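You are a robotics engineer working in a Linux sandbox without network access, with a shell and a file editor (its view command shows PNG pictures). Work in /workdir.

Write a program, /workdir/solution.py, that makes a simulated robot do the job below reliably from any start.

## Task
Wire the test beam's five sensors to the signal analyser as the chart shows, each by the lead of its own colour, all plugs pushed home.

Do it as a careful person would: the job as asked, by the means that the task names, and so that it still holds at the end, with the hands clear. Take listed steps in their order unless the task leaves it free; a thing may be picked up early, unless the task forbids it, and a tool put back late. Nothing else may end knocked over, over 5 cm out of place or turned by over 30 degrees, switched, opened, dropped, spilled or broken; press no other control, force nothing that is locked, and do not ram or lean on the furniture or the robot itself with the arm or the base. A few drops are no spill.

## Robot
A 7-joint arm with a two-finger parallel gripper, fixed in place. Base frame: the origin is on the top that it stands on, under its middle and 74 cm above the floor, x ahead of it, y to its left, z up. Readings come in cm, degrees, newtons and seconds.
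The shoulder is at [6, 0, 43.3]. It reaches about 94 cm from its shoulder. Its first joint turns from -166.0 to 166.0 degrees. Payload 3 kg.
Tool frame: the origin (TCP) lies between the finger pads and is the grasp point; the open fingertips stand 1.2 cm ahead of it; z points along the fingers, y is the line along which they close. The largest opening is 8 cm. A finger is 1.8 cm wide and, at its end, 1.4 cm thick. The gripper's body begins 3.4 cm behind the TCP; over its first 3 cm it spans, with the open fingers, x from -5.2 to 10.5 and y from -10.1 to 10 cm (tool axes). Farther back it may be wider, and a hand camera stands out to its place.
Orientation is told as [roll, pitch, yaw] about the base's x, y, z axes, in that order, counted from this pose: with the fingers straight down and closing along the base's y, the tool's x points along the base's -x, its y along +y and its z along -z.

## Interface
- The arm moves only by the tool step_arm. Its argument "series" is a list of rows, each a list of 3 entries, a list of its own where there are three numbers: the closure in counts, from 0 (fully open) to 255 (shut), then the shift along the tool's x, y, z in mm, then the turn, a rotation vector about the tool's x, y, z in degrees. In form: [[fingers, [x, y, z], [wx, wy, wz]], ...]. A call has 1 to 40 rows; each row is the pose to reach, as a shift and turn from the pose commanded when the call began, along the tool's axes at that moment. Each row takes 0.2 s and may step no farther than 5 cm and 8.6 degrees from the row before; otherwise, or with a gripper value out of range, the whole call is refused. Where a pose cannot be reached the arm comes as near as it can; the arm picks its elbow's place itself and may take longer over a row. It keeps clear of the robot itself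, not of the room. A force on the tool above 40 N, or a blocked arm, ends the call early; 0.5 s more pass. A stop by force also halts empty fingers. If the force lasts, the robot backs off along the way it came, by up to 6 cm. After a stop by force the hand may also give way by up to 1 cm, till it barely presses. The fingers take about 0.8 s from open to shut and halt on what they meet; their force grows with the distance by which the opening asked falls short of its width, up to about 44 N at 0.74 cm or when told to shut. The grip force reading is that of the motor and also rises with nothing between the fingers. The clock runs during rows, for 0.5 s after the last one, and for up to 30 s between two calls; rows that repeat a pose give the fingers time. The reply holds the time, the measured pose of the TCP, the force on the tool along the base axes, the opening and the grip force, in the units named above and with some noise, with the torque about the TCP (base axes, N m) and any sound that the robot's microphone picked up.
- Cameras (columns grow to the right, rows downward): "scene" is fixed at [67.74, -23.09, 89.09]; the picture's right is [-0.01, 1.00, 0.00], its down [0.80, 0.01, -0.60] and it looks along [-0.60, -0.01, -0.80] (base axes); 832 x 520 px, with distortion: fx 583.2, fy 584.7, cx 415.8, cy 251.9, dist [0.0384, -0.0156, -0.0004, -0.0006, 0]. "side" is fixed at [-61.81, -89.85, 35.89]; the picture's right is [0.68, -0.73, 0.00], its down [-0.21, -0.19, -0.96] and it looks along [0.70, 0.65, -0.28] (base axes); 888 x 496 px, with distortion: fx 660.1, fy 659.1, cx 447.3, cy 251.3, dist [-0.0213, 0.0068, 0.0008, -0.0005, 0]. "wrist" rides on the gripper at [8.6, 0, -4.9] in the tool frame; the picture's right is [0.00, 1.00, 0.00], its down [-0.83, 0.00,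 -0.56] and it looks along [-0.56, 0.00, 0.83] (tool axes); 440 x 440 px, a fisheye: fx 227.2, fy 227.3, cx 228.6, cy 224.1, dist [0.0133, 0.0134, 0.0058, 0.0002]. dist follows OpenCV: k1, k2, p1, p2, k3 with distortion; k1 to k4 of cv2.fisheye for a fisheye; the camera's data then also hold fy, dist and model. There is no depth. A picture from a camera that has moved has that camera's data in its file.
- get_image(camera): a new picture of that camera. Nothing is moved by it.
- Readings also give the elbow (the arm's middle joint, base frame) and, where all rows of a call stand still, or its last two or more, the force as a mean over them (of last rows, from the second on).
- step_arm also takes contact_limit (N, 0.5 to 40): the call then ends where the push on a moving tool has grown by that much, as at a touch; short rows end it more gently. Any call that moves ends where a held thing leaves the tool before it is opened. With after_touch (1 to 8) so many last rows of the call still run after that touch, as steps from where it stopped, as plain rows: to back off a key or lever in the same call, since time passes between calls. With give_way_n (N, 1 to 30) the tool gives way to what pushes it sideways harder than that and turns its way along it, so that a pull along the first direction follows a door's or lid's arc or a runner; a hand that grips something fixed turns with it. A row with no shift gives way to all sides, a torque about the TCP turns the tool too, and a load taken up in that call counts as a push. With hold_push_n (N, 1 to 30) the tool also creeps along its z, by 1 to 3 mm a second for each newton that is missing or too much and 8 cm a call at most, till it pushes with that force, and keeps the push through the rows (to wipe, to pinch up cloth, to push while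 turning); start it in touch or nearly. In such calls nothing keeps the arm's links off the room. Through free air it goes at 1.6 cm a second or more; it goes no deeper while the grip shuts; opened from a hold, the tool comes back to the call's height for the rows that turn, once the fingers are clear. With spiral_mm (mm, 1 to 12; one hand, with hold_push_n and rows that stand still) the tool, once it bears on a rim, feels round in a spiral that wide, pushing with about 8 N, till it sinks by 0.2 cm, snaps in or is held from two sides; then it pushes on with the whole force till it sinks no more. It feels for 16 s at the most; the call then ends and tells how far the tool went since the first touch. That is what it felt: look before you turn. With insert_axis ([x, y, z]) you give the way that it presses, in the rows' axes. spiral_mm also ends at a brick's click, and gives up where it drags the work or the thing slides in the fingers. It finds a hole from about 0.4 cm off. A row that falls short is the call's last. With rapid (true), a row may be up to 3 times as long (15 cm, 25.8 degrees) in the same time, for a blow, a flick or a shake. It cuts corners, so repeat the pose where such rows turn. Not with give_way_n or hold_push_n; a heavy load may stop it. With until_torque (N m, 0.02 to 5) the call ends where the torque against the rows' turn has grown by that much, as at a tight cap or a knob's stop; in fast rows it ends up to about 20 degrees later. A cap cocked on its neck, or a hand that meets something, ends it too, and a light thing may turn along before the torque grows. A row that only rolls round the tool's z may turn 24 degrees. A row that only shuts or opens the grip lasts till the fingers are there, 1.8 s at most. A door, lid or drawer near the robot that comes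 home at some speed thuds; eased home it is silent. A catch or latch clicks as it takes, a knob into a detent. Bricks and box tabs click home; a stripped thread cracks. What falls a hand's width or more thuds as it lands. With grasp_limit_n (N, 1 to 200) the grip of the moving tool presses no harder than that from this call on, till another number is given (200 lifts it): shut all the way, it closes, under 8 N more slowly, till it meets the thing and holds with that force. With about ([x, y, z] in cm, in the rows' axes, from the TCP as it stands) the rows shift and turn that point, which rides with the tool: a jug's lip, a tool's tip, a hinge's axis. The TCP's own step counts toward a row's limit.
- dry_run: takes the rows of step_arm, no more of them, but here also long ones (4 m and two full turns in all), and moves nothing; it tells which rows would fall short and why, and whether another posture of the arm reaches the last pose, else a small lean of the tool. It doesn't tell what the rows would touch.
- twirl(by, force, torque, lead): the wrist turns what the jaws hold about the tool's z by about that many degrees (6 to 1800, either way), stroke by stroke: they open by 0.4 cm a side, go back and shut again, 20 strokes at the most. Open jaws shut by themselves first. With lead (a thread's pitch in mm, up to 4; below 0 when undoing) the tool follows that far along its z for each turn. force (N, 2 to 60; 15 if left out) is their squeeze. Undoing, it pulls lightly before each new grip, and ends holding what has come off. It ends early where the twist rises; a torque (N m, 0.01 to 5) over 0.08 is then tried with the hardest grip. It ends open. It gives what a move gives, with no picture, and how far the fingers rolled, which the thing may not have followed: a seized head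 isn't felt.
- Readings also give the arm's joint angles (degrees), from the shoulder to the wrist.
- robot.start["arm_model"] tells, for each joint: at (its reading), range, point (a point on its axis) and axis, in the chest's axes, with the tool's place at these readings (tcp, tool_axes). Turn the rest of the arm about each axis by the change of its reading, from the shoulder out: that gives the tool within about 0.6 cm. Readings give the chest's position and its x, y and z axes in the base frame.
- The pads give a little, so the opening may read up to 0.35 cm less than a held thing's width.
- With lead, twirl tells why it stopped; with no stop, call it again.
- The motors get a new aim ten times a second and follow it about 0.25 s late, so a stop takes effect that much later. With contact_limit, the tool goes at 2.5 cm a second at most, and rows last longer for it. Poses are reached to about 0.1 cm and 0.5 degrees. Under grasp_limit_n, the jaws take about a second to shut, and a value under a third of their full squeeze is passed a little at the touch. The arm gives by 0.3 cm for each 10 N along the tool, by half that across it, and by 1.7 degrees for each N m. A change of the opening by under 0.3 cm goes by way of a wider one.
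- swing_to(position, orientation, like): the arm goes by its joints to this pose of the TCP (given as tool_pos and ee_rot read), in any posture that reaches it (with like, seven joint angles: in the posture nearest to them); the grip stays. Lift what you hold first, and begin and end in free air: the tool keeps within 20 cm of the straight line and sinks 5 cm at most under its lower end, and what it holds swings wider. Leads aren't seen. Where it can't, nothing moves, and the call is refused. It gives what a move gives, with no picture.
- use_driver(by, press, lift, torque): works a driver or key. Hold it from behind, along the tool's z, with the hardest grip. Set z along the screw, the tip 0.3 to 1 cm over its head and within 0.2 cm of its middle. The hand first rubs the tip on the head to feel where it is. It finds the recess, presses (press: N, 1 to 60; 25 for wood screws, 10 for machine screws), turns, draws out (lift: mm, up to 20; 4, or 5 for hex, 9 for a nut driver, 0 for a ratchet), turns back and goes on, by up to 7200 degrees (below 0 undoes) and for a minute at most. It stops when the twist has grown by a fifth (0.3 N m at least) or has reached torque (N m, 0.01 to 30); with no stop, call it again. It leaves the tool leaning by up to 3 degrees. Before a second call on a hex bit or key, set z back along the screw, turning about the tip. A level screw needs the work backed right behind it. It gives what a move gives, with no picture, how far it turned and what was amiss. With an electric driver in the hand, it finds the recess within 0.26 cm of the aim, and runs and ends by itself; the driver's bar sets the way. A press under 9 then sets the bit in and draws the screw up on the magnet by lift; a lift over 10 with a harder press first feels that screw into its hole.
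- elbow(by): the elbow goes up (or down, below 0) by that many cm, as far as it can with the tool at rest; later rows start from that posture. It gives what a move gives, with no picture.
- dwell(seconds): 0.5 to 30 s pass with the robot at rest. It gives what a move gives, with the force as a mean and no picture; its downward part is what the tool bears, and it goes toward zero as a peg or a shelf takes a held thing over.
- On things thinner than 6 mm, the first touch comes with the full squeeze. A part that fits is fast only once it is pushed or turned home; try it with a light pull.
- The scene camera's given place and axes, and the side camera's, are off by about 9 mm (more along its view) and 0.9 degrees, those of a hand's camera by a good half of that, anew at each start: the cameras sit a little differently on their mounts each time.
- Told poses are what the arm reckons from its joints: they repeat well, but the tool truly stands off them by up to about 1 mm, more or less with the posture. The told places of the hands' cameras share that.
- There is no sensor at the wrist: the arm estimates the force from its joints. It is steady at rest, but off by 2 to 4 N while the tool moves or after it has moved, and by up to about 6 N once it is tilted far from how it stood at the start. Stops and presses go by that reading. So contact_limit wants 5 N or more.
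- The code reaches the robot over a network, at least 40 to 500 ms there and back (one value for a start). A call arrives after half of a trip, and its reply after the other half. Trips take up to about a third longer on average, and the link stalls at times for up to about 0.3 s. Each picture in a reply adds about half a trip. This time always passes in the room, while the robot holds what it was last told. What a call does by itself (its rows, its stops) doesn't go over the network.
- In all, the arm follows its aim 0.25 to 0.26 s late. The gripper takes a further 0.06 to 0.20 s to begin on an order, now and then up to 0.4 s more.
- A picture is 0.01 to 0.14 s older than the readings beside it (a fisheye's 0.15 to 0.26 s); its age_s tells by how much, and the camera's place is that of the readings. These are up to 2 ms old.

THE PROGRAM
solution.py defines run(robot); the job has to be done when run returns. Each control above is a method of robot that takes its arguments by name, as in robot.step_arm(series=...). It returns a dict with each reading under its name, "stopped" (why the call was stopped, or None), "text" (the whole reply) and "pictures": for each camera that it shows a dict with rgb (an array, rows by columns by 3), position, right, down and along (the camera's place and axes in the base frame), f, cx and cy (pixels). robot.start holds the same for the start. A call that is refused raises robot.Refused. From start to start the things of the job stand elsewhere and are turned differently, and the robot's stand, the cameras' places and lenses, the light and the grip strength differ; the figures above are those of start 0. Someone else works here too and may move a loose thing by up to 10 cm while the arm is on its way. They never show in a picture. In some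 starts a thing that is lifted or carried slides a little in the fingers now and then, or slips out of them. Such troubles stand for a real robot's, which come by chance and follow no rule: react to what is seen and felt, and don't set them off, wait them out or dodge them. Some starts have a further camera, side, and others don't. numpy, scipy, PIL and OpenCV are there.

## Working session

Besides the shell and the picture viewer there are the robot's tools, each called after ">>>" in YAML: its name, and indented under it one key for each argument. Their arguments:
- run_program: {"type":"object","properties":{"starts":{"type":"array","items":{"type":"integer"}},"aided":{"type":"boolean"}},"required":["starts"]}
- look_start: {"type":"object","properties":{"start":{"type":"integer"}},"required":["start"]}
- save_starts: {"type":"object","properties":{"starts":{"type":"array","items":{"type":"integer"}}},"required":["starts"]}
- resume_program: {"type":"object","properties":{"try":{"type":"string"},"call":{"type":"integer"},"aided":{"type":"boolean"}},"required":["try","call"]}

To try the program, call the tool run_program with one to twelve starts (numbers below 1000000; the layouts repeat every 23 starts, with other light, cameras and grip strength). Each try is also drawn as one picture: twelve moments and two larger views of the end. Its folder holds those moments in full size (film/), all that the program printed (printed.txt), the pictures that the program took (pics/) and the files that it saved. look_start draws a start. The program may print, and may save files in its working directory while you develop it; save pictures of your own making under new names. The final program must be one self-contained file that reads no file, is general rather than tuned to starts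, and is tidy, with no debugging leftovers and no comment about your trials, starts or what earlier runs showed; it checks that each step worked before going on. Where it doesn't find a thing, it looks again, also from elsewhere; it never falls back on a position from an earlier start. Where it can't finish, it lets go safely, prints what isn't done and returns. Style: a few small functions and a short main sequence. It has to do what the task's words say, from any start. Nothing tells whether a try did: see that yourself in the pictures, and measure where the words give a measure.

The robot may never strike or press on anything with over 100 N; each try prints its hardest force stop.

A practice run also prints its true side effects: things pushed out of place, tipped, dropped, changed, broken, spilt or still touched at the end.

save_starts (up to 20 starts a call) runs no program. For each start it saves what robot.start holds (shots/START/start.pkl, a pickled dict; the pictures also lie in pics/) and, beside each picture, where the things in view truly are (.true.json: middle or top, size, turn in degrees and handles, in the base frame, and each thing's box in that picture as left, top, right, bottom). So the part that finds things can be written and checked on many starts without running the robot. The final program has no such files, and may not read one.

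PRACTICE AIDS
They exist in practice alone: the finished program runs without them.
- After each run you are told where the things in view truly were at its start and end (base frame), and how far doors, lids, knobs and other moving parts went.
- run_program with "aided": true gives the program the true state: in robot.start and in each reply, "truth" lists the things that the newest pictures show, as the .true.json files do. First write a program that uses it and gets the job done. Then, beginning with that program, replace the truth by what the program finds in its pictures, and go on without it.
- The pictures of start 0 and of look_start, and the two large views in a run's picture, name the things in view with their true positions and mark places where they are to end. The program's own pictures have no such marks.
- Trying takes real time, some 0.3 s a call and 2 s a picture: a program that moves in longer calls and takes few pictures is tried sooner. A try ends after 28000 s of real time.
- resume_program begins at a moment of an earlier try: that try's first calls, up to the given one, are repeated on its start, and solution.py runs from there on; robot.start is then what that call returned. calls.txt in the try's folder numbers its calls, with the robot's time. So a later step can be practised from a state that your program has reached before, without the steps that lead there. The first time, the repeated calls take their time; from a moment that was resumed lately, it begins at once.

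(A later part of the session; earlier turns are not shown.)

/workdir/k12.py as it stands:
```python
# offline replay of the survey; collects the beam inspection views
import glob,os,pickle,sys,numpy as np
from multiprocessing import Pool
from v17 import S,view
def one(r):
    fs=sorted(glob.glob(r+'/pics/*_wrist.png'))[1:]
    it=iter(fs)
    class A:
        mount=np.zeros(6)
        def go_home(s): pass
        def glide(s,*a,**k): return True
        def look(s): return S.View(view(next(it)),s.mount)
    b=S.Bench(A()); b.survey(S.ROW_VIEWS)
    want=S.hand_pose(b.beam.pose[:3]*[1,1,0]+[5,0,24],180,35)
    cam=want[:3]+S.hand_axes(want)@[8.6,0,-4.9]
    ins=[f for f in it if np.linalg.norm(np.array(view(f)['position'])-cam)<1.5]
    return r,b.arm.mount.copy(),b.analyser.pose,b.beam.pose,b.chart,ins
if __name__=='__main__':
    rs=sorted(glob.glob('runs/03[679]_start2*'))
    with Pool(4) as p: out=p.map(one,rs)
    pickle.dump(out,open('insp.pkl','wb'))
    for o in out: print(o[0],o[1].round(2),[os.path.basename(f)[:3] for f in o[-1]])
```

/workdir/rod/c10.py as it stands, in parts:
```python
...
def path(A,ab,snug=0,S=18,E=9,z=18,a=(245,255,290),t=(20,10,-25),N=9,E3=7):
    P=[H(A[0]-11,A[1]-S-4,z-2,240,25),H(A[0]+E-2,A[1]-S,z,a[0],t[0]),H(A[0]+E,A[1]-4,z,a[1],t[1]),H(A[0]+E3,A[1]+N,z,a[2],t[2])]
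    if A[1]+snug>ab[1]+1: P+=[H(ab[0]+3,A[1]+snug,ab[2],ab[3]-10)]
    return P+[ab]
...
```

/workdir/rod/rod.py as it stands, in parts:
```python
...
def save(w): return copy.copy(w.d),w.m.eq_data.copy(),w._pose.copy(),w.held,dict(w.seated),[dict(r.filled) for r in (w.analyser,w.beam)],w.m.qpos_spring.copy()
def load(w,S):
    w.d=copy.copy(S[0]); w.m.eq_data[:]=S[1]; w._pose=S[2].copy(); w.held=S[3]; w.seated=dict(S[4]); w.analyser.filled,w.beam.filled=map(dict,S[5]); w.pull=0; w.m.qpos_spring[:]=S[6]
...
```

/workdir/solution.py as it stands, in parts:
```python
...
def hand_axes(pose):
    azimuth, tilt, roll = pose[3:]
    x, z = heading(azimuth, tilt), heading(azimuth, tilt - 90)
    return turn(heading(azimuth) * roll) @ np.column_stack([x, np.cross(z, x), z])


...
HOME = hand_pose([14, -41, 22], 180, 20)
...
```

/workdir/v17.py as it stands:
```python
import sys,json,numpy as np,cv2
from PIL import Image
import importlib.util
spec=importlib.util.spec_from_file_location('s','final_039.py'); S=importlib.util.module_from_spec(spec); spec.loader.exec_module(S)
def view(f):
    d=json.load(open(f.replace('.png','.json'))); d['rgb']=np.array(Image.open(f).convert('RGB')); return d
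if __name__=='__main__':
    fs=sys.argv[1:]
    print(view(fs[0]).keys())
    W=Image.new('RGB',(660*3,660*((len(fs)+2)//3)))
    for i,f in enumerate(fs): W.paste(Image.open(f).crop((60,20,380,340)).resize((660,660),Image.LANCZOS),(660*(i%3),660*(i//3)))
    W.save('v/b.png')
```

>>> run_program:
  starts: [2093,2095,2097,2099,2101,2103,2105,2106,2109,2110,2112,2114]

```text
start 2093: the program ran to its end; ended at 689 s after 271 calls; force stops 0; side effects: none; picture: runs/042_start2093/film.png
truly, at the start (base frame, cm): red lead middle [-7.1, -31.8, 0.3]; red plug middle [-8.8, -18.9, 0.7], turned 180.0 degrees; red plug middle [-4.8, -18.9, 0.7], turned 0.0 degrees; yellow lead middle [9.3, -60.9, 0.3]; yellow plug middle [-3.6, -62.9, 0.7], turned -90.0 degrees; yellow plug middle [-3.6, -58.9, 0.7], turned 90.0 degrees; green lead middle [0.0, -31.9, 0.3]; green plug middle [-2.0, -18.9, 0.7], turned 180.0 degrees; green plug middle [1.9, -18.9, 0.7], turned 0.0 degrees; blue lead middle [11.5, -51.8, 0.3]; blue plug middle [-1.1, -55.0, 0.7], turned -85.0 degrees; blue plug middle [-1.5, -51.0, 0.7], turned 96.0 degrees; white lead middle [7.1, -33.2, 0.3]; white plug middle [5.0, -20.2, 0.7], turned 180.0 degrees; white plug middle [8.9, -20.3, 0.7], turned 0.0 degrees; signal analyser middle [23.2, -26.3, 2.6], turned -89.0 degrees
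truly, at the end (base frame, cm): red lead middle [24.1, -5.8, 7.4]; red plug middle [22.5, 13.0, 6.9], turned -27.0 degrees; red plug middle [23.1, -20.3, 6.6], turned 172.0 degrees; yellow lead middle [22.3, -9.7, 7.5]; yellow plug middle [23.1, -24.3, 6.5], turned 172.0 degrees; yellow plug middle [22.5, 8.2, 6.9], turned 73.0 degrees; green lead middle [24.5, -8.2, 5.8]; green plug middle [22.9, -16.3, 6.5], turned 171.0 degrees; green plug middle [22.5, 3.4, 6.9], turned 154.0 degrees; blue lead middle [23.6, -20.5, 8.9]; blue plug middle [23.5, -36.3, 6.5], turned 166.0 degrees; blue plug middle [22.5, -1.4, 6.9], turned 146.0 degrees; white lead middle [24.8, -20.3, 7.1]; white plug middle [23.2, -28.3, 6.5], turned 172.0 degrees; white plug middle [22.5, -6.2, 6.9], turned 59.0 degrees; signal analyser middle [23.2, -26.3, 2.6], turned -89.0 degrees
truly, parts that move: desk lamp switch slides from 0 (shut) to 2 (open) mm: -0 at the start, -0 to -0 on the way, -0 at the end
All five sensors are wired.

start 2095: the program ran to its end; ended at 1188 s after 454 calls; force stops 0; side effects: none; picture: runs/042_start2095/film.png
truly, at the start (base frame, cm): red lead middle [-7.2, -32.1, 0.3]; red plug middle [-8.9, -19.2, 0.7], turned 180.0 degrees; red plug middle [-4.9, -19.2, 0.7], turned 0.0 degrees; yellow lead middle [15.2, -61.5, 0.3]; yellow plug middle [2.2, -63.1, 0.7], turned -92.0 degrees; yellow plug middle [2.4, -59.1, 0.7], turned 88.0 degrees; green lead middle [0.0, -31.9, 0.3]; green plug middle [-2.0, -18.9, 0.7], turned 180.0 degrees; green plug middle [1.9, -18.9, 0.7], turned 0.0 degrees; blue lead middle [11.9, -52.9, 0.3]; blue plug middle [-0.9, -55.0, 0.7], turned -89.0 degrees; blue plug middle [-1.0, -51.1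, 0.7], turned 91.0 degrees; white lead middle [7.1, -31.8, 0.3]; white plug middle [4.8, -18.9, 0.7], turned 180.0 degrees; white plug middle [8.8, -18.9, 0.7], turned 0.0 degrees
truly, at the end (base frame, cm): red lead middle [23.6, -5.5, 7.1]; red plug middle [22.5, -19.5, 6.5], turned 170.0 degrees; red plug middle [22.5, 13.0, 6.9], turned 149.0 degrees; yellow lead middle [22.1, -9.4, 7.3]; yellow plug middle [22.6, -23.5, 6.5], turned 157.0 degrees; yellow plug middle [22.5, 8.2, 6.9], turned 74.0 degrees; green lead middle [24.3, -7.8, 5.9]; green plug middle [22.4, -15.5, 6.5], turned 173.0 degrees; green plug middle [22.5, 3.4, 6.9], turned 148.0 degrees; blue lead middle [23.1, -19.7, 8.3]; blue plug middle [22.9, -35.5, 6.5], turned 180.0 degrees; blue plug middle [22.5, -1.4, 6.9], turned 51.0 degrees; white lead middle [25.9, -18.1, 6.6]; white plug middle [22.7, -27.5, 6.5], turned -173.0 degrees; white plug middle [22.5, -6.2, 6.9], turned 31.0 degrees; signal analyser middle [22.7, -25.5, 2.6], turned -89.0 degrees
truly, parts that move: desk lamp switch slides from 0 (shut) to 2 (open) mm: -0 at the start, -0 to -0 on the way, -0 at the end
A step did not work: the green plug is not held well.
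A step did not work: no loose yellow plug was found.
A step did not work: no loose yellow plug was found.
A step did not work: no loose yellow plug was found.
A step did not work: no loose yellow plug was found.
A step did not work: no loose white plug was found.
A step did not work: no loose white plug was found.
A step did not work: the white plug was hemmed in.
A step did not work: no loose white plug was found.
A step did not work: a plug did not go into its socket.
All five sensors are wired.

start 2097: the program ran to its end; ended at 770 s after 280 calls; force stops 0; side effects: none; picture: runs/042_start2097/film.png
truly, at the start (base frame, cm): red lead middle [-7.1, -31.8, 0.3]; red plug middle [-8.8, -18.9, 0.7], turned 180.0 degrees; red plug middle [-4.8, -18.9, 0.7], turned 0.0 degrees; yellow lead middle [9.3, -61.4, 0.3]; yellow plug middle [-3.6, -62.9, 0.7], turned -90.0 degrees; yellow plug middle [-3.6, -58.9, 0.7], turned 90.0 degrees; green lead middle [0.0, -31.9, 0.3]; green plug middle [-2.0, -18.9, 0.7], turned 180.0 degrees; green plug middle [1.9, -18.9, 0.7], turned 0.0 degrees; blue lead middle [12.6, -54.3, 0.3]; blue plug middle [-0.4, -55.4, 0.7], turned -96.0 degrees; blue plug middle [0.0, -51.5, 0.7], turned 85.0 degrees; white lead middle [7.1, -31.8, 0.3]; white plug middle [4.8, -18.9, 0.7], turned 180.0 degrees; white plug middle [8.8, -18.9, 0.7], turned 0.0 degrees; orange t-shirt middle [57.0, -47.7, 3.0], its own corners (two of the hem, then the upper outer ends) [[53.9, -48.8, 0.9], [56.4, -49.5, 0.1], [62.9, -56.3, 0.1], [54.3, -37.7, 0.2]], the middle of its top edge [61.4, -46.0, 0.2], 22% lying open
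truly, at the end (base frame, cm): red lead middle [21.3, -5.6, 7.8]; red plug middle [22.6, -20.1, 6.5], turned 163.0 degrees; red plug middle [21.6, 13.0, 6.9], turned 124.0 degrees; yellow lead middle [21.6, -9.6, 7.3]; yellow plug middle [22.4, -24.1, 6.5], turned 162.0 degrees; yellow plug middle [21.6, 8.3, 6.9], turned 61.0 degrees; green lead middle [24.2, -8.4, 6.2]; green plug middle [22.7, -16.1, 6.5], turned 164.0 degrees; green plug middle [21.6, 3.5, 6.9], turned 135.0 degrees; blue lead middle [22.8, -20.4, 8.9]; blue plug middle [21.8, -36.0, 6.5], turned 161.0 degrees; blue plug middle [21.7, -1.3, 6.9], turned 145.0 degrees; white lead middle [24.0, -20.2, 7.1]; white plug middle [22.2, -28.1, 6.5], turned 169.0 degrees; white plug middle [21.7, -6.1, 6.9], turned 53.0 degrees; signal analyser middle [22.3, -26.1, 2.6], turned -93.0 degrees
truly, parts that move: desk lamp switch slides from 0 (shut) to 2 (open) mm: -0 at the start, -0 to -0 on the way, -0 at the end
A step did not work: the white plug was hemmed in.
All five sensors are wired.

start 2099: the program ran to its end; ended at 901 s after 316 calls; force stops 0; side effects: none; picture: runs/042_start2099/film.png
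truly, at the start (base frame, cm): red lead middle [-7.1, -31.8, 0.3]; red plug middle [-8.8, -18.9, 0.7], turned 180.0 degrees; red plug middle [-4.8, -18.9, 0.7], turned 0.0 degrees; yellow lead middle [11.0, -62.8, 0.3]; yellow plug middle [-2.0, -63.2, 0.7], turned -96.0 degrees; yellow plug middle [-1.6, -59.3, 0.7], turned 84.0 degrees; green lead middle [0.0, -31.9, 0.3]; green plug middle [-2.0, -18.9, 0.7], turned 180.0 degrees; green plug middle [1.9, -18.9, 0.7], turned 0.0 degrees; blue lead middle [12.4, -55.4, 0.3]; blue plug middle [-0.6, -55.6, 0.7], turned -99.0 degrees; blue plug middle [0.0, -51.7, 0.7], turned 82.0 degrees; white lead middle [7.1, -31.8, 0.3]; white plug middle [4.8, -18.9, 0.7], turned 180.0 degrees; white plug middle [8.8, -18.9, 0.7], turned 0.0 degrees; signal analyser middle [23.0, -26.0, 2.6], turned -90.0 degrees
truly, at the end (base frame, cm): red lead middle [21.9, -5.6, 7.7]; red plug middle [23.0, -20.0, 6.5], turned 169.0 degrees; red plug middle [22.5, 13.0, 6.9], turned 133.0 degrees; yellow lead middle [22.3, -9.5, 7.2]; yellow plug middle [23.0, -24.0, 6.5], turned 169.0 degrees; yellow plug middle [22.5, 8.2, 6.9], turned 64.0 degrees; green lead middle [24.6, -8.0, 6.2]; green plug middle [23.0, -16.0, 6.5], turned 171.0 degrees; green plug middle [22.5, 3.4, 6.9], turned 123.0 degrees; blue lead middle [24.4, -20.2, 8.1]; blue plug middle [22.4, -1.4, 6.9], turned -93.0 degrees; blue plug middle [23.0, -36.0, 6.5], turned 166.0 degrees; white lead middle [24.5, -20.9, 7.3]; white plug middle [23.0, -28.0, 6.5], turned 171.0 degrees; white plug middle [22.5, -6.2, 6.9], turned 150.0 degrees; signal analyser middle [23.0, -26.0, 2.6], turned -90.0 degrees
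truly, parts that move: desk lamp switch slides from 0 (shut) to 2 (open) mm: -0 at the start, -0 to -0 on the way, -0 at the end
A step did not work: the white plug was hemmed in.
A step did not work: the white plug is not where it was.
A step did not work: the blue plug was hemmed in.
All five sensors are wired.

start 2101: the program ran to its end; ended at 832 s after 309 calls; force stops 0; side effects: none; picture: runs/042_start2101/film.png
truly, at the start (base frame, cm): red lead middle [-7.1, -31.8, 0.3]; red plug middle [-8.8, -18.9, 0.7], turned 180.0 degrees; red plug middle [-4.8, -18.9, 0.7], turned 0.0 degrees; yellow lead middle [9.3, -61.2, 0.3]; yellow plug middle [-3.6, -62.9, 0.7], turned -90.0 degrees; yellow plug middle [-3.6, -58.9, 0.7], turned 90.0 degrees; green lead middle [0.0, -31.9, 0.3]; green plug middle [-1.9, -18.9, 0.7], turned 180.0 degrees; green plug middle [2.0, -18.9, 0.7], turned 0.0 degrees; blue lead middle [10.2, -53.8, 0.3]; blue plug middle [-2.8, -55.3, 0.7], turned -93.0 degrees; blue plug middle [-2.6, -51.4, 0.7], turned 87.0 degrees; white lead middle [7.1, -31.8, 0.3]; white plug middle [4.8, -18.9, 0.7], turned 180.0 degrees; white plug middle [8.8, -18.9, 0.7], turned 0.0 degrees; signal analyser middle [22.9, -25.2, 2.6], turned -94.0 degrees
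truly, at the end (base frame, cm): red lead middle [21.9, -5.0, 7.4]; red plug middle [23.3, -19.2, 6.5], turned 164.0 degrees; red plug middle [22.5, 13.0, 6.9], turned 94.0 degrees; yellow lead middle [22.1, -9.1, 7.4]; yellow plug middle [23.0, -23.2, 6.5], turned 169.0 degrees; yellow plug middle [22.5, 8.2, 6.9], turned 44.0 degrees; green lead middle [24.9, -7.8, 6.4]; green plug middle [23.5, -15.2, 6.5], turned 160.0 degrees; green plug middle [22.6, 3.4, 7.0], turned 100.0 degrees; blue lead middle [21.9, -19.7, 9.6]; blue plug middle [22.2, -35.1, 6.5], turned 170.0 degrees; blue plug middle [22.5, -1.4, 6.9], turned 64.0 degrees; white lead middle [24.7, -20.5, 7.3]; white plug middle [22.7, -27.2, 6.5], turned 168.0 degrees; white plug middle [22.5, -6.2, 6.9], turned 147.0 degrees; signal analyser middle [22.9, -25.2, 2.6], turned -94.0 degrees
truly, parts that move: desk lamp switch slides from 0 (shut) to 2 (open) mm: -0 at the start, -0 to -0 on the way, -0 at the end
A step did not work: the white plug was hemmed in.
A step did not work: the blue plug was hemmed in.
All five sensors are wired.

start 2103: the program ran to its end; ended at 720 s after 272 calls; force stops 0; side effects: none; picture: runs/042_start2103/film.png
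truly, at the start (base frame, cm): red lead middle [-7.1, -31.8, 0.3]; red plug middle [-8.8, -18.9, 0.7], turned 180.0 degrees; red plug middle [-4.8, -18.9, 0.7], turned 0.0 degrees; yellow lead middle [9.3, -60.9, 0.3]; yellow plug middle [-3.6, -62.9, 0.7], turned -90.0 degrees; yellow plug middle [-3.6, -58.9, 0.7], turned 90.0 degrees; green lead middle [0.0, -31.9, 0.3]; green plug middle [-2.0, -18.9, 0.7], turned 180.0 degrees; green plug middle [1.9, -18.9, 0.7], turned 0.0 degrees; blue lead middle [17.6, -49.0, 0.3]; blue plug middle [6.4, -55.6, 0.7], turned -68.0 degrees; blue plug middle [4.9, -52.0, 0.7], turned 112.0 degrees; white lead middle [7.1, -31.8, 0.3]; white plug middle [4.8, -18.9, 0.7], turned 180.0 degrees; white plug middle [8.8, -18.9, 0.7], turned 0.0 degrees
truly, at the end (base frame, cm): red lead middle [21.7, -5.6, 7.7]; red plug middle [22.2, -19.7, 6.6], turned 166.0 degrees; red plug middle [22.5, 13.0, 6.9], turned 119.0 degrees; yellow lead middle [21.9, -9.6, 7.2]; yellow plug middle [22.1, -23.7, 6.6], turned 164.0 degrees; yellow plug middle [22.5, 8.2, 6.9], turned 93.0 degrees; green lead middle [24.1, -7.7, 6.1]; green plug middle [22.3, -15.7, 6.5], turned 174.0 degrees; green plug middle [22.5, 3.4, 6.9], turned 104.0 degrees; blue lead middle [22.6, -20.0, 8.7]; blue plug middle [21.7, -35.7, 6.5], turned 159.0 degrees; blue plug middle [22.5, -1.4, 6.9], turned 57.0 degrees; white lead middle [24.2, -20.4, 7.1]; white plug middle [22.0, -27.7, 6.6], turned 167.0 degrees; white plug middle [22.5, -6.2, 6.9], turned 61.0 degrees; signal analyser middle [22.0, -25.7, 2.6], turned -92.0 degrees
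truly, parts that move: desk lamp switch slides from 0 (shut) to 2 (open) mm: -0 at the start, -0 to -0 on the way, -0 at the end
All five sensors are wired.

start 2105: the program ran to its end; ended at 856 s after 343 calls; force stops 0; side effects: none; picture: runs/042_start2105/film.png
truly, at the start (base frame, cm): red lead middle [-7.1, -31.8, 0.3]; red plug middle [-8.8, -18.9, 0.7], turned 180.0 degrees; red plug middle [-4.8, -18.9, 0.7], turned 0.0 degrees; yellow lead middle [9.3, -60.9, 0.3]; yellow plug middle [-3.6, -62.9, 0.7], turned -90.0 degrees; yellow plug middle [-3.6, -58.9, 0.7], turned 90.0 degrees; green lead middle [0.0, -31.9, 0.3]; green plug middle [-1.9, -18.9, 0.7], turned 180.0 degrees; green plug middle [2.0, -18.9, 0.7], turned 0.0 degrees; blue lead middle [11.6, -51.8, 0.3]; blue plug middle [-1.0, -55.1, 0.7], turned -84.0 degrees; blue plug middle [-1.4, -51.2, 0.7], turned 96.0 degrees; white lead middle [7.1, -31.8, 0.3]; white plug middle [4.8, -18.9, 0.7], turned 180.0 degrees; white plug middle [8.8, -18.9, 0.7], turned 0.0 degrees
truly, at the end (base frame, cm): red lead middle [21.6, -5.2, 7.8]; red plug middle [22.7, -19.3, 6.5], turned 139.0 degrees; red plug middle [22.5, 13.0, 6.9], turned 59.0 degrees; yellow lead middle [20.3, -6.9, 8.6]; yellow plug middle [22.5, -23.3, 6.5], turned 145.0 degrees; yellow plug middle [22.5, 8.2, 6.9], turned 61.0 degrees; green lead middle [24.7, -8.0, 6.3]; green plug middle [23.0, -15.3, 6.6], turned 162.0 degrees; green plug middle [22.5, 3.4, 6.9], turned 107.0 degrees; blue lead middle [23.2, -20.1, 8.5]; blue plug middle [21.6, -35.2, 6.5], turned 170.0 degrees; blue plug middle [22.5, -1.4, 7.0], turned 166.0 degrees; white lead middle [17.2, -16.9, 7.9]; white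 plug middle [22.2, -27.3, 6.5], turned 171.0 degrees; white plug middle [22.5, -6.2, 6.9], turned 126.0 degrees; signal analyser middle [22.3, -25.3, 2.6], turned -94.0 degrees
truly, parts that move: desk lamp switch slides from 0 (shut) to 2 (open) mm: -0 at the start, -0 to -0 on the way, -0 at the end
All five sensors are wired.

start 2106: the program ran to its end; ended at 859 s after 293 calls; force stops 0; side effects: none; picture: runs/042_start2106/film.png
truly, at the start (base frame, cm): red lead middle [-7.1, -31.8, 0.3]; red plug middle [-8.8, -18.9, 0.7], turned 180.0 degrees; red plug middle [-4.8, -18.9, 0.7], turned 0.0 degrees; yellow lead middle [9.3, -60.9, 0.3]; yellow plug middle [-3.6, -62.9, 0.7], turned -90.0 degrees; yellow plug middle [-3.6, -58.9, 0.7], turned 90.0 degrees; green lead middle [0.0, -31.9, 0.3]; green plug middle [-1.9, -18.9, 0.7], turned 180.0 degrees; green plug middle [2.0, -18.9, 0.7], turned 0.0 degrees; blue lead middle [14.7, -50.3, 0.3]; blue plug middle [2.6, -55.2, 0.7], turned -77.0 degrees; blue plug middle [1.7, -51.3, 0.7], turned 103.0 degrees; white lead middle [7.1, -31.8, 0.3]; white plug middle [4.8, -18.9, 0.7], turned 180.0 degrees; white plug middle [8.8, -18.9, 0.7], turned 0.0 degrees; signal analyser middle [22.2, -24.3, 2.6], turned -88.0 degrees
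truly, at the end (base frame, cm): red lead middle [21.4, -4.9, 7.2]; red plug middle [22.0, -18.3, 6.5], turned 171.0 degrees; red plug middle [22.5, 13.0, 6.9], turned 105.0 degrees; yellow lead middle [21.4, -9.2, 7.5]; yellow plug middle [22.1, -22.3, 6.5], turned 157.0 degrees; yellow plug middle [22.5, 8.2, 6.9], turned 101.0 degrees; green lead middle [24.4, -7.0, 6.3]; green plug middle [21.9, -14.3, 6.5], turned 171.0 degrees; green plug middle [22.5, 3.4, 6.9], turned 151.0 degrees; blue lead middle [22.8, -19.5, 8.4]; blue plug middle [22.5, -34.3, 6.5], turned 166.0 degrees; blue plug middle [22.5, -1.4, 6.9], turned 58.0 degrees; white lead middle [24.6, -19.7, 7.0]; white plug middle [22.3, -26.3, 6.5], turned 173.0 degrees; white plug middle [22.5, -6.2, 6.9], turned 88.0 degrees; signal analyser middle [22.2, -24.3, 2.6], turned -88.0 degrees
truly, parts that move: desk lamp switch slides from 0 (shut) to 2 (open) mm: -0 at the start, -0 to -0 on the way, -0 at the end
A step did not work: the white plug was hemmed in.
All five sensors are wired.

start 2109: the program ran to its end; ended at 755 s after 291 calls; force stops 0; side effects: none; picture: runs/042_start2109/film.png
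truly, at the start (base frame, cm): red lead middle [-7.1, -31.8, 0.3]; red plug middle [-8.8, -18.9, 0.7], turned 180.0 degrees; red plug middle [-4.8, -18.9, 0.7], turned 0.0 degrees; yellow lead middle [19.3, -60.7, 0.3]; yellow plug middle [6.5, -63.3, 0.7], turned -88.0 degrees; yellow plug middle [6.3, -59.3, 0.7], turned 93.0 degrees; green lead middle [0.0, -31.9, 0.3]; green plug middle [-2.0, -18.9, 0.7], turned 180.0 degrees; green plug middle [1.9, -18.9, 0.7], turned 0.0 degrees; blue lead middle [9.7, -51.2, 0.3]; blue plug middle [-2.7, -55.2, 0.7], turned -81.0 degrees; blue plug middle [-3.3, -51.3, 0.7], turned 100.0 degrees; white lead middle [7.1, -31.8, 0.3]; white plug middle [4.8, -18.9, 0.7], turned 180.0 degrees; white plug middle [8.8, -18.9, 0.7], turned 0.0 degrees; channel chart middle [47.0, -11.7, 13.3], turned -96.0 degrees
truly, at the end (base frame, cm): red lead middle [23.9, -5.6, 7.1]; red plug middle [23.0, -20.0, 6.5], turned 167.0 degrees; red plug middle [22.5, 12.9, 6.9], turned 151.0 degrees; yellow lead middle [22.3, -9.6, 7.5]; yellow plug middle [23.0, -24.0, 6.5], turned 166.0 degrees; yellow plug middle [22.5, 8.2, 6.9], turned 72.0 degrees; green lead middle [24.5, -8.1, 5.8]; green plug middle [23.0, -16.0, 6.5], turned 165.0 degrees; green plug middle [22.5, 3.4, 6.9], turned 145.0 degrees; blue lead middle [23.4, -20.2, 9.0]; blue plug middle [23.0, -36.0, 6.6], turned 166.0 degrees; blue plug middle [22.5, -1.4, 6.9], turned 57.0 degrees; white lead middle [24.8, -20.2, 7.2]; white plug middle [23.0, -28.0, 6.5], turned 171.0 degrees; white plug middle [22.5, -6.2, 6.9], turned 55.0 degrees; signal analyser middle [23.0, -26.0, 2.6], turned -90.0 degrees
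truly, parts that move: desk lamp switch slides from 0 (shut) to 2 (open) mm: -0 at the start, -0 to -0 on the way, -0 at the end
A step did not work: the blue plug was hemmed in.
All five sensors are wired.

start 2110: the program ran to its end; ended at 686 s after 268 calls; force stops 0; side effects: none; picture: runs/042_start2110/film.png
truly, at the start (base frame, cm): red lead middle [-6.6, -36.8, 0.4]; red plug middle [-8.9, -23.9, 0.7], turned 0.0 degrees; red plug middle [-4.8, -23.9, 0.7], turned 0.0 degrees; yellow lead middle [9.3, -66.3, 0.5]; yellow plug middle [-3.6, -67.7, 0.7], turned -90.0 degrees; yellow plug middle [-3.6, -63.7, 0.7], turned -90.0 degrees; green lead middle [-8.4, -29.4, 0.2]; green plug middle [-4.0, -17.1, 0.7], turned -28.0 degrees; green plug middle [-0.5, -18.9, 0.7], turned -28.0 degrees; blue lead middle [18.7, -64.8, 0.3]; blue plug middle [6.6, -60.0, 0.7], turned -120.0 degrees; blue plug middle [8.6, -56.7, 0.7], turned 60.0 degrees; white lead middle [6.6, -37.8, 0.3]; white plug middle [4.7, -24.9, 0.7], turned 180.0 degrees; white plug middle [8.6, -24.9, 0.7], turned 0.0 degrees
truly, at the end (base frame, cm): red lead middle [21.8, -10.7, 7.5]; red plug middle [22.5, 8.0, 6.9], turned -33.0 degrees; red plug middle [22.4, -25.3, 6.5], turned 178.0 degrees; yellow lead middle [21.9, -14.8, 7.5]; yellow plug middle [22.2, -29.2, 6.5], turned 167.0 degrees; yellow plug middle [22.5, 3.2, 6.9], turned 75.0 degrees; green lead middle [24.3, -13.0, 5.7]; green plug middle [22.6, -21.3, 6.5], turned 175.0 degrees; green plug middle [22.5, -1.6, 6.9], turned 91.0 degrees; blue lead middle [22.8, -25.4, 8.9]; blue plug middle [21.5, -41.2, 6.5], turned 155.0 degrees; blue plug middle [22.5, -6.4, 6.9], turned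 60.0 degrees; white lead middle [23.8, -25.2, 7.1]; white plug middle [22.0, -33.2, 6.6], turned 43.0 degrees; white plug middle [22.5, -11.2, 6.9], turned 74.0 degrees; signal analyser middle [22.1, -31.2, 2.6], turned -93.0 degrees
truly, parts that move: desk lamp switch slides from 0 (shut) to 2 (open) mm: -0 at the start, -0 to -0 on the way, -0 at the end
All five sensors are wired.

start 2112: the program ran to its end; ended at 1026 s after 372 calls; force stops 0; side effects: none; picture: runs/042_start2112/film.png
truly, at the start (base frame, cm): red lead middle [-7.1, -31.8, 0.3]; red plug middle [-8.8, -18.9, 0.7], turned 180.0 degrees; red plug middle [-4.8, -18.9, 0.7], turned 0.0 degrees; yellow lead middle [9.3, -61.0, 0.3]; yellow plug middle [-3.6, -62.9, 0.7], turned -90.0 degrees; yellow plug middle [-3.6, -58.9, 0.7], turned 90.0 degrees; green lead middle [0.0, -31.9, 0.3]; green plug middle [-2.0, -18.9, 0.7], turned 180.0 degrees; green plug middle [2.0, -18.9, 0.7], turned 0.0 degrees; blue lead middle [10.0, -53.5, 0.3]; blue plug middle [-2.9, -55.4, 0.7], turned -91.0 degrees; blue plug middle [-2.9, -51.4, 0.7], turned 89.0 degrees; white lead middle [7.2, -33.8, 0.3]; white plug middle [4.9, -20.9, 0.7], turned -180.0 degrees; white plug middle [8.9, -20.8, 0.7], turned 1.0 degrees
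truly, at the end (base frame, cm): red lead middle [21.6, -4.8, 7.2]; red plug middle [22.5, -19.2, 6.5], turned 174.0 degrees; red plug middle [22.5, 13.0, 6.9], turned 51.0 degrees; yellow lead middle [22.0, -9.7, 7.4]; yellow plug middle [22.4, -23.2, 6.5], turned 160.0 degrees; yellow plug middle [22.5, 8.2, 6.9], turned 134.0 degrees; green lead middle [24.4, -7.6, 5.8]; green plug middle [22.7, -15.2, 6.5], turned 165.0 degrees; green plug middle [22.5, 3.4, 6.9], turned 124.0 degrees; blue lead middle [21.5, -19.5, 9.9]; blue plug middle [21.8, -35.2, 6.5], turned 167.0 degrees; blue plug middle [22.5, -1.4, 6.9], turned 46.0 degrees; white lead middle [24.2, -20.1, 7.1]; white plug middle [22.2, -27.2, 6.5], turned 174.0 degrees; white plug middle [22.5, -6.2, 6.9], turned 76.0 degrees; signal analyser middle [22.3, -25.2, 2.6], turned -93.0 degrees
truly, parts that move: desk lamp switch slides from 0 (shut) to 2 (open) mm: -0 at the start, -0 to -0 on the way, -0 at the end
A step did not work: the yellow plug is not held well.
A step did not work: no loose yellow plug was found.
A step did not work: no loose yellow plug was found.
A step did not work: no loose yellow plug was found.
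A step did not work: the white plug was hemmed in.
A step did not work: the blue plug was hemmed in.
All five sensors are wired.

start 2114: the program ran to its end; ended at 743 s after 285 calls; force stops 0; side effects: none; picture: runs/042_start2114/film.png
truly, at the start (base frame, cm): red lead middle [-7.1, -31.8, 0.3]; red plug middle [-8.8, -18.9, 0.7], turned 180.0 degrees; red plug middle [-4.8, -18.9, 0.7], turned 0.0 degrees; yellow lead middle [9.3, -61.2, 0.5]; yellow plug middle [-3.6, -62.9, 0.7], turned -90.0 degrees; yellow plug middle [-3.6, -58.8, 0.7], turned -90.0 degrees; green lead middle [0.0, -31.9, 0.3]; green plug middle [-1.9, -18.9, 0.7], turned 180.0 degrees; green plug middle [2.0, -18.9, 0.7], turned 0.0 degrees; blue lead middle [17.1, -59.6, 0.3]; blue plug middle [4.6, -55.8, 0.7], turned -116.0 degrees; blue plug middle [6.4, -52.2, 0.7], turned 64.0 degrees; white lead middle [7.1, -31.8, 0.3]; white plug middle [4.8, -18.9, 0.7], turned 180.0 degrees; white plug middle [8.8, -18.9, 0.7], turned 0.0 degrees; channel chart middle [46.8, -5.9, 13.3], turned -88.0 degrees
truly, at the end (base frame, cm): red lead middle [21.8, -5.3, 7.3]; red plug middle [22.5, -20.8, 6.5], turned -180.0 degrees; red plug middle [22.5, 13.0, 6.9], turned 88.0 degrees; yellow lead middle [22.4, -10.0, 7.6]; yellow plug middle [23.2, -24.7, 6.6], turned 172.0 degrees; yellow plug middle [22.5, 8.2, 6.9], turned 103.0 degrees; green lead middle [23.8, -8.1, 5.9]; green plug middle [21.9, -16.8, 6.5], turned 178.0 degrees; green plug middle [22.5, 3.4, 6.9], turned 87.0 degrees; blue lead middle [24.5, -20.6, 8.6]; blue plug middle [25.0, -36.6, 6.5], turned 165.0 degrees; blue plug middle [22.6, -1.4, 6.9], turned 147.0 degrees; white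 lead middle [25.0, -20.7, 7.2]; white plug middle [23.8, -28.7, 6.5], turned 175.0 degrees; white plug middle [22.5, -6.2, 6.9], turned 105.0 degrees; signal analyser middle [23.5, -26.7, 2.6], turned -81.0 degrees
truly, parts that move: desk lamp switch slides from 0 (shut) to 2 (open) mm: -0 at the start, -0 to -0 on the way, -0 at the end
A step did not work: the white plug was hemmed in.
All five sensors are wired.
```

```bash
cd /workdir; cmp solution.py final_042.py && echo final-in-place; python - <<'E'
import glob,os,json,numpy as np
from PIL import Image,ImageDraw
import k12
r=k12.one('runs/042_start2097'); print('2097 beam at first survey',r[3].round(2))
r=k12.one('runs/042_start2105'); print('2105 beam inspections',[os.path.basename(f) for f in r[-1]])
from v17 import S,view
cam=S.HOME[:3]+S.hand_axes(S.HOME)@[8.6,0,-4.9]
rows=[]
for run in ('2095','2112'):
    fs=[f for f in sorted(glob.glob(f'runs/042_start{run}/pics/*_wrist.png')) if np.linalg.norm(np.array(json.load(open(f[:-3]+'json'))['position'])-cam)<1.5]
    print(run,[os.path.basename(f)[:3] for f in fs]); rows.append(fs)
pick=rows[0][6:18:2]+rows[1][5:11]
W=Image.new('RGB',(330*6,330*2))
for i,f in enumerate(pick):
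    im=Image.open(f).convert('RGB').resize((330,330),Image.LANCZOS); ImageDraw.Draw(im).text((3,3),f[14:18]+' '+os.path.basename(f)[:3],fill='yellow'); W.paste(im,(330*(i%6),330*(i//6)))
W.save('v/b.png')
E
```

```text
final-in-place
2097 beam at first survey [ 21.72   3.42   5.67 -89.8 ]
2105 beam inspections ['315_wrist.png', '354_wrist.png', '393_wrist.png']
2095 ['029', '062', '087', '119', '147', '176', '210', '220', '229', '239', '269', '296', '321', '330', '340', '346', '375', '430', '458', '481']
2112 ['030', '063', '091', '120', '149', '174', '194', '204', '213', '244', '271', '289', '318', '352', '368', '395']
```

View /workdir/v/b.png

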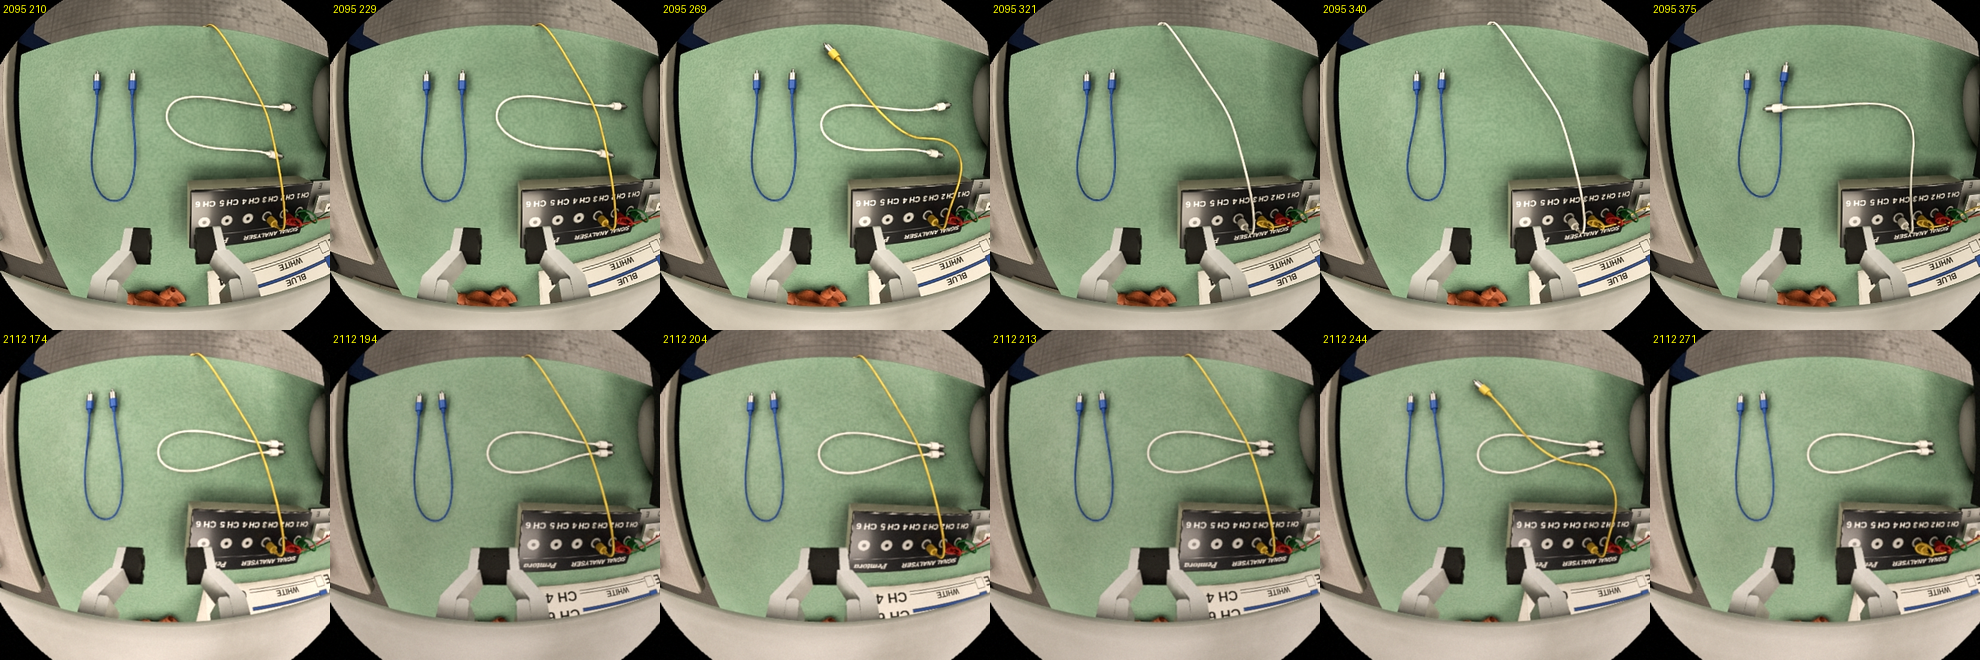

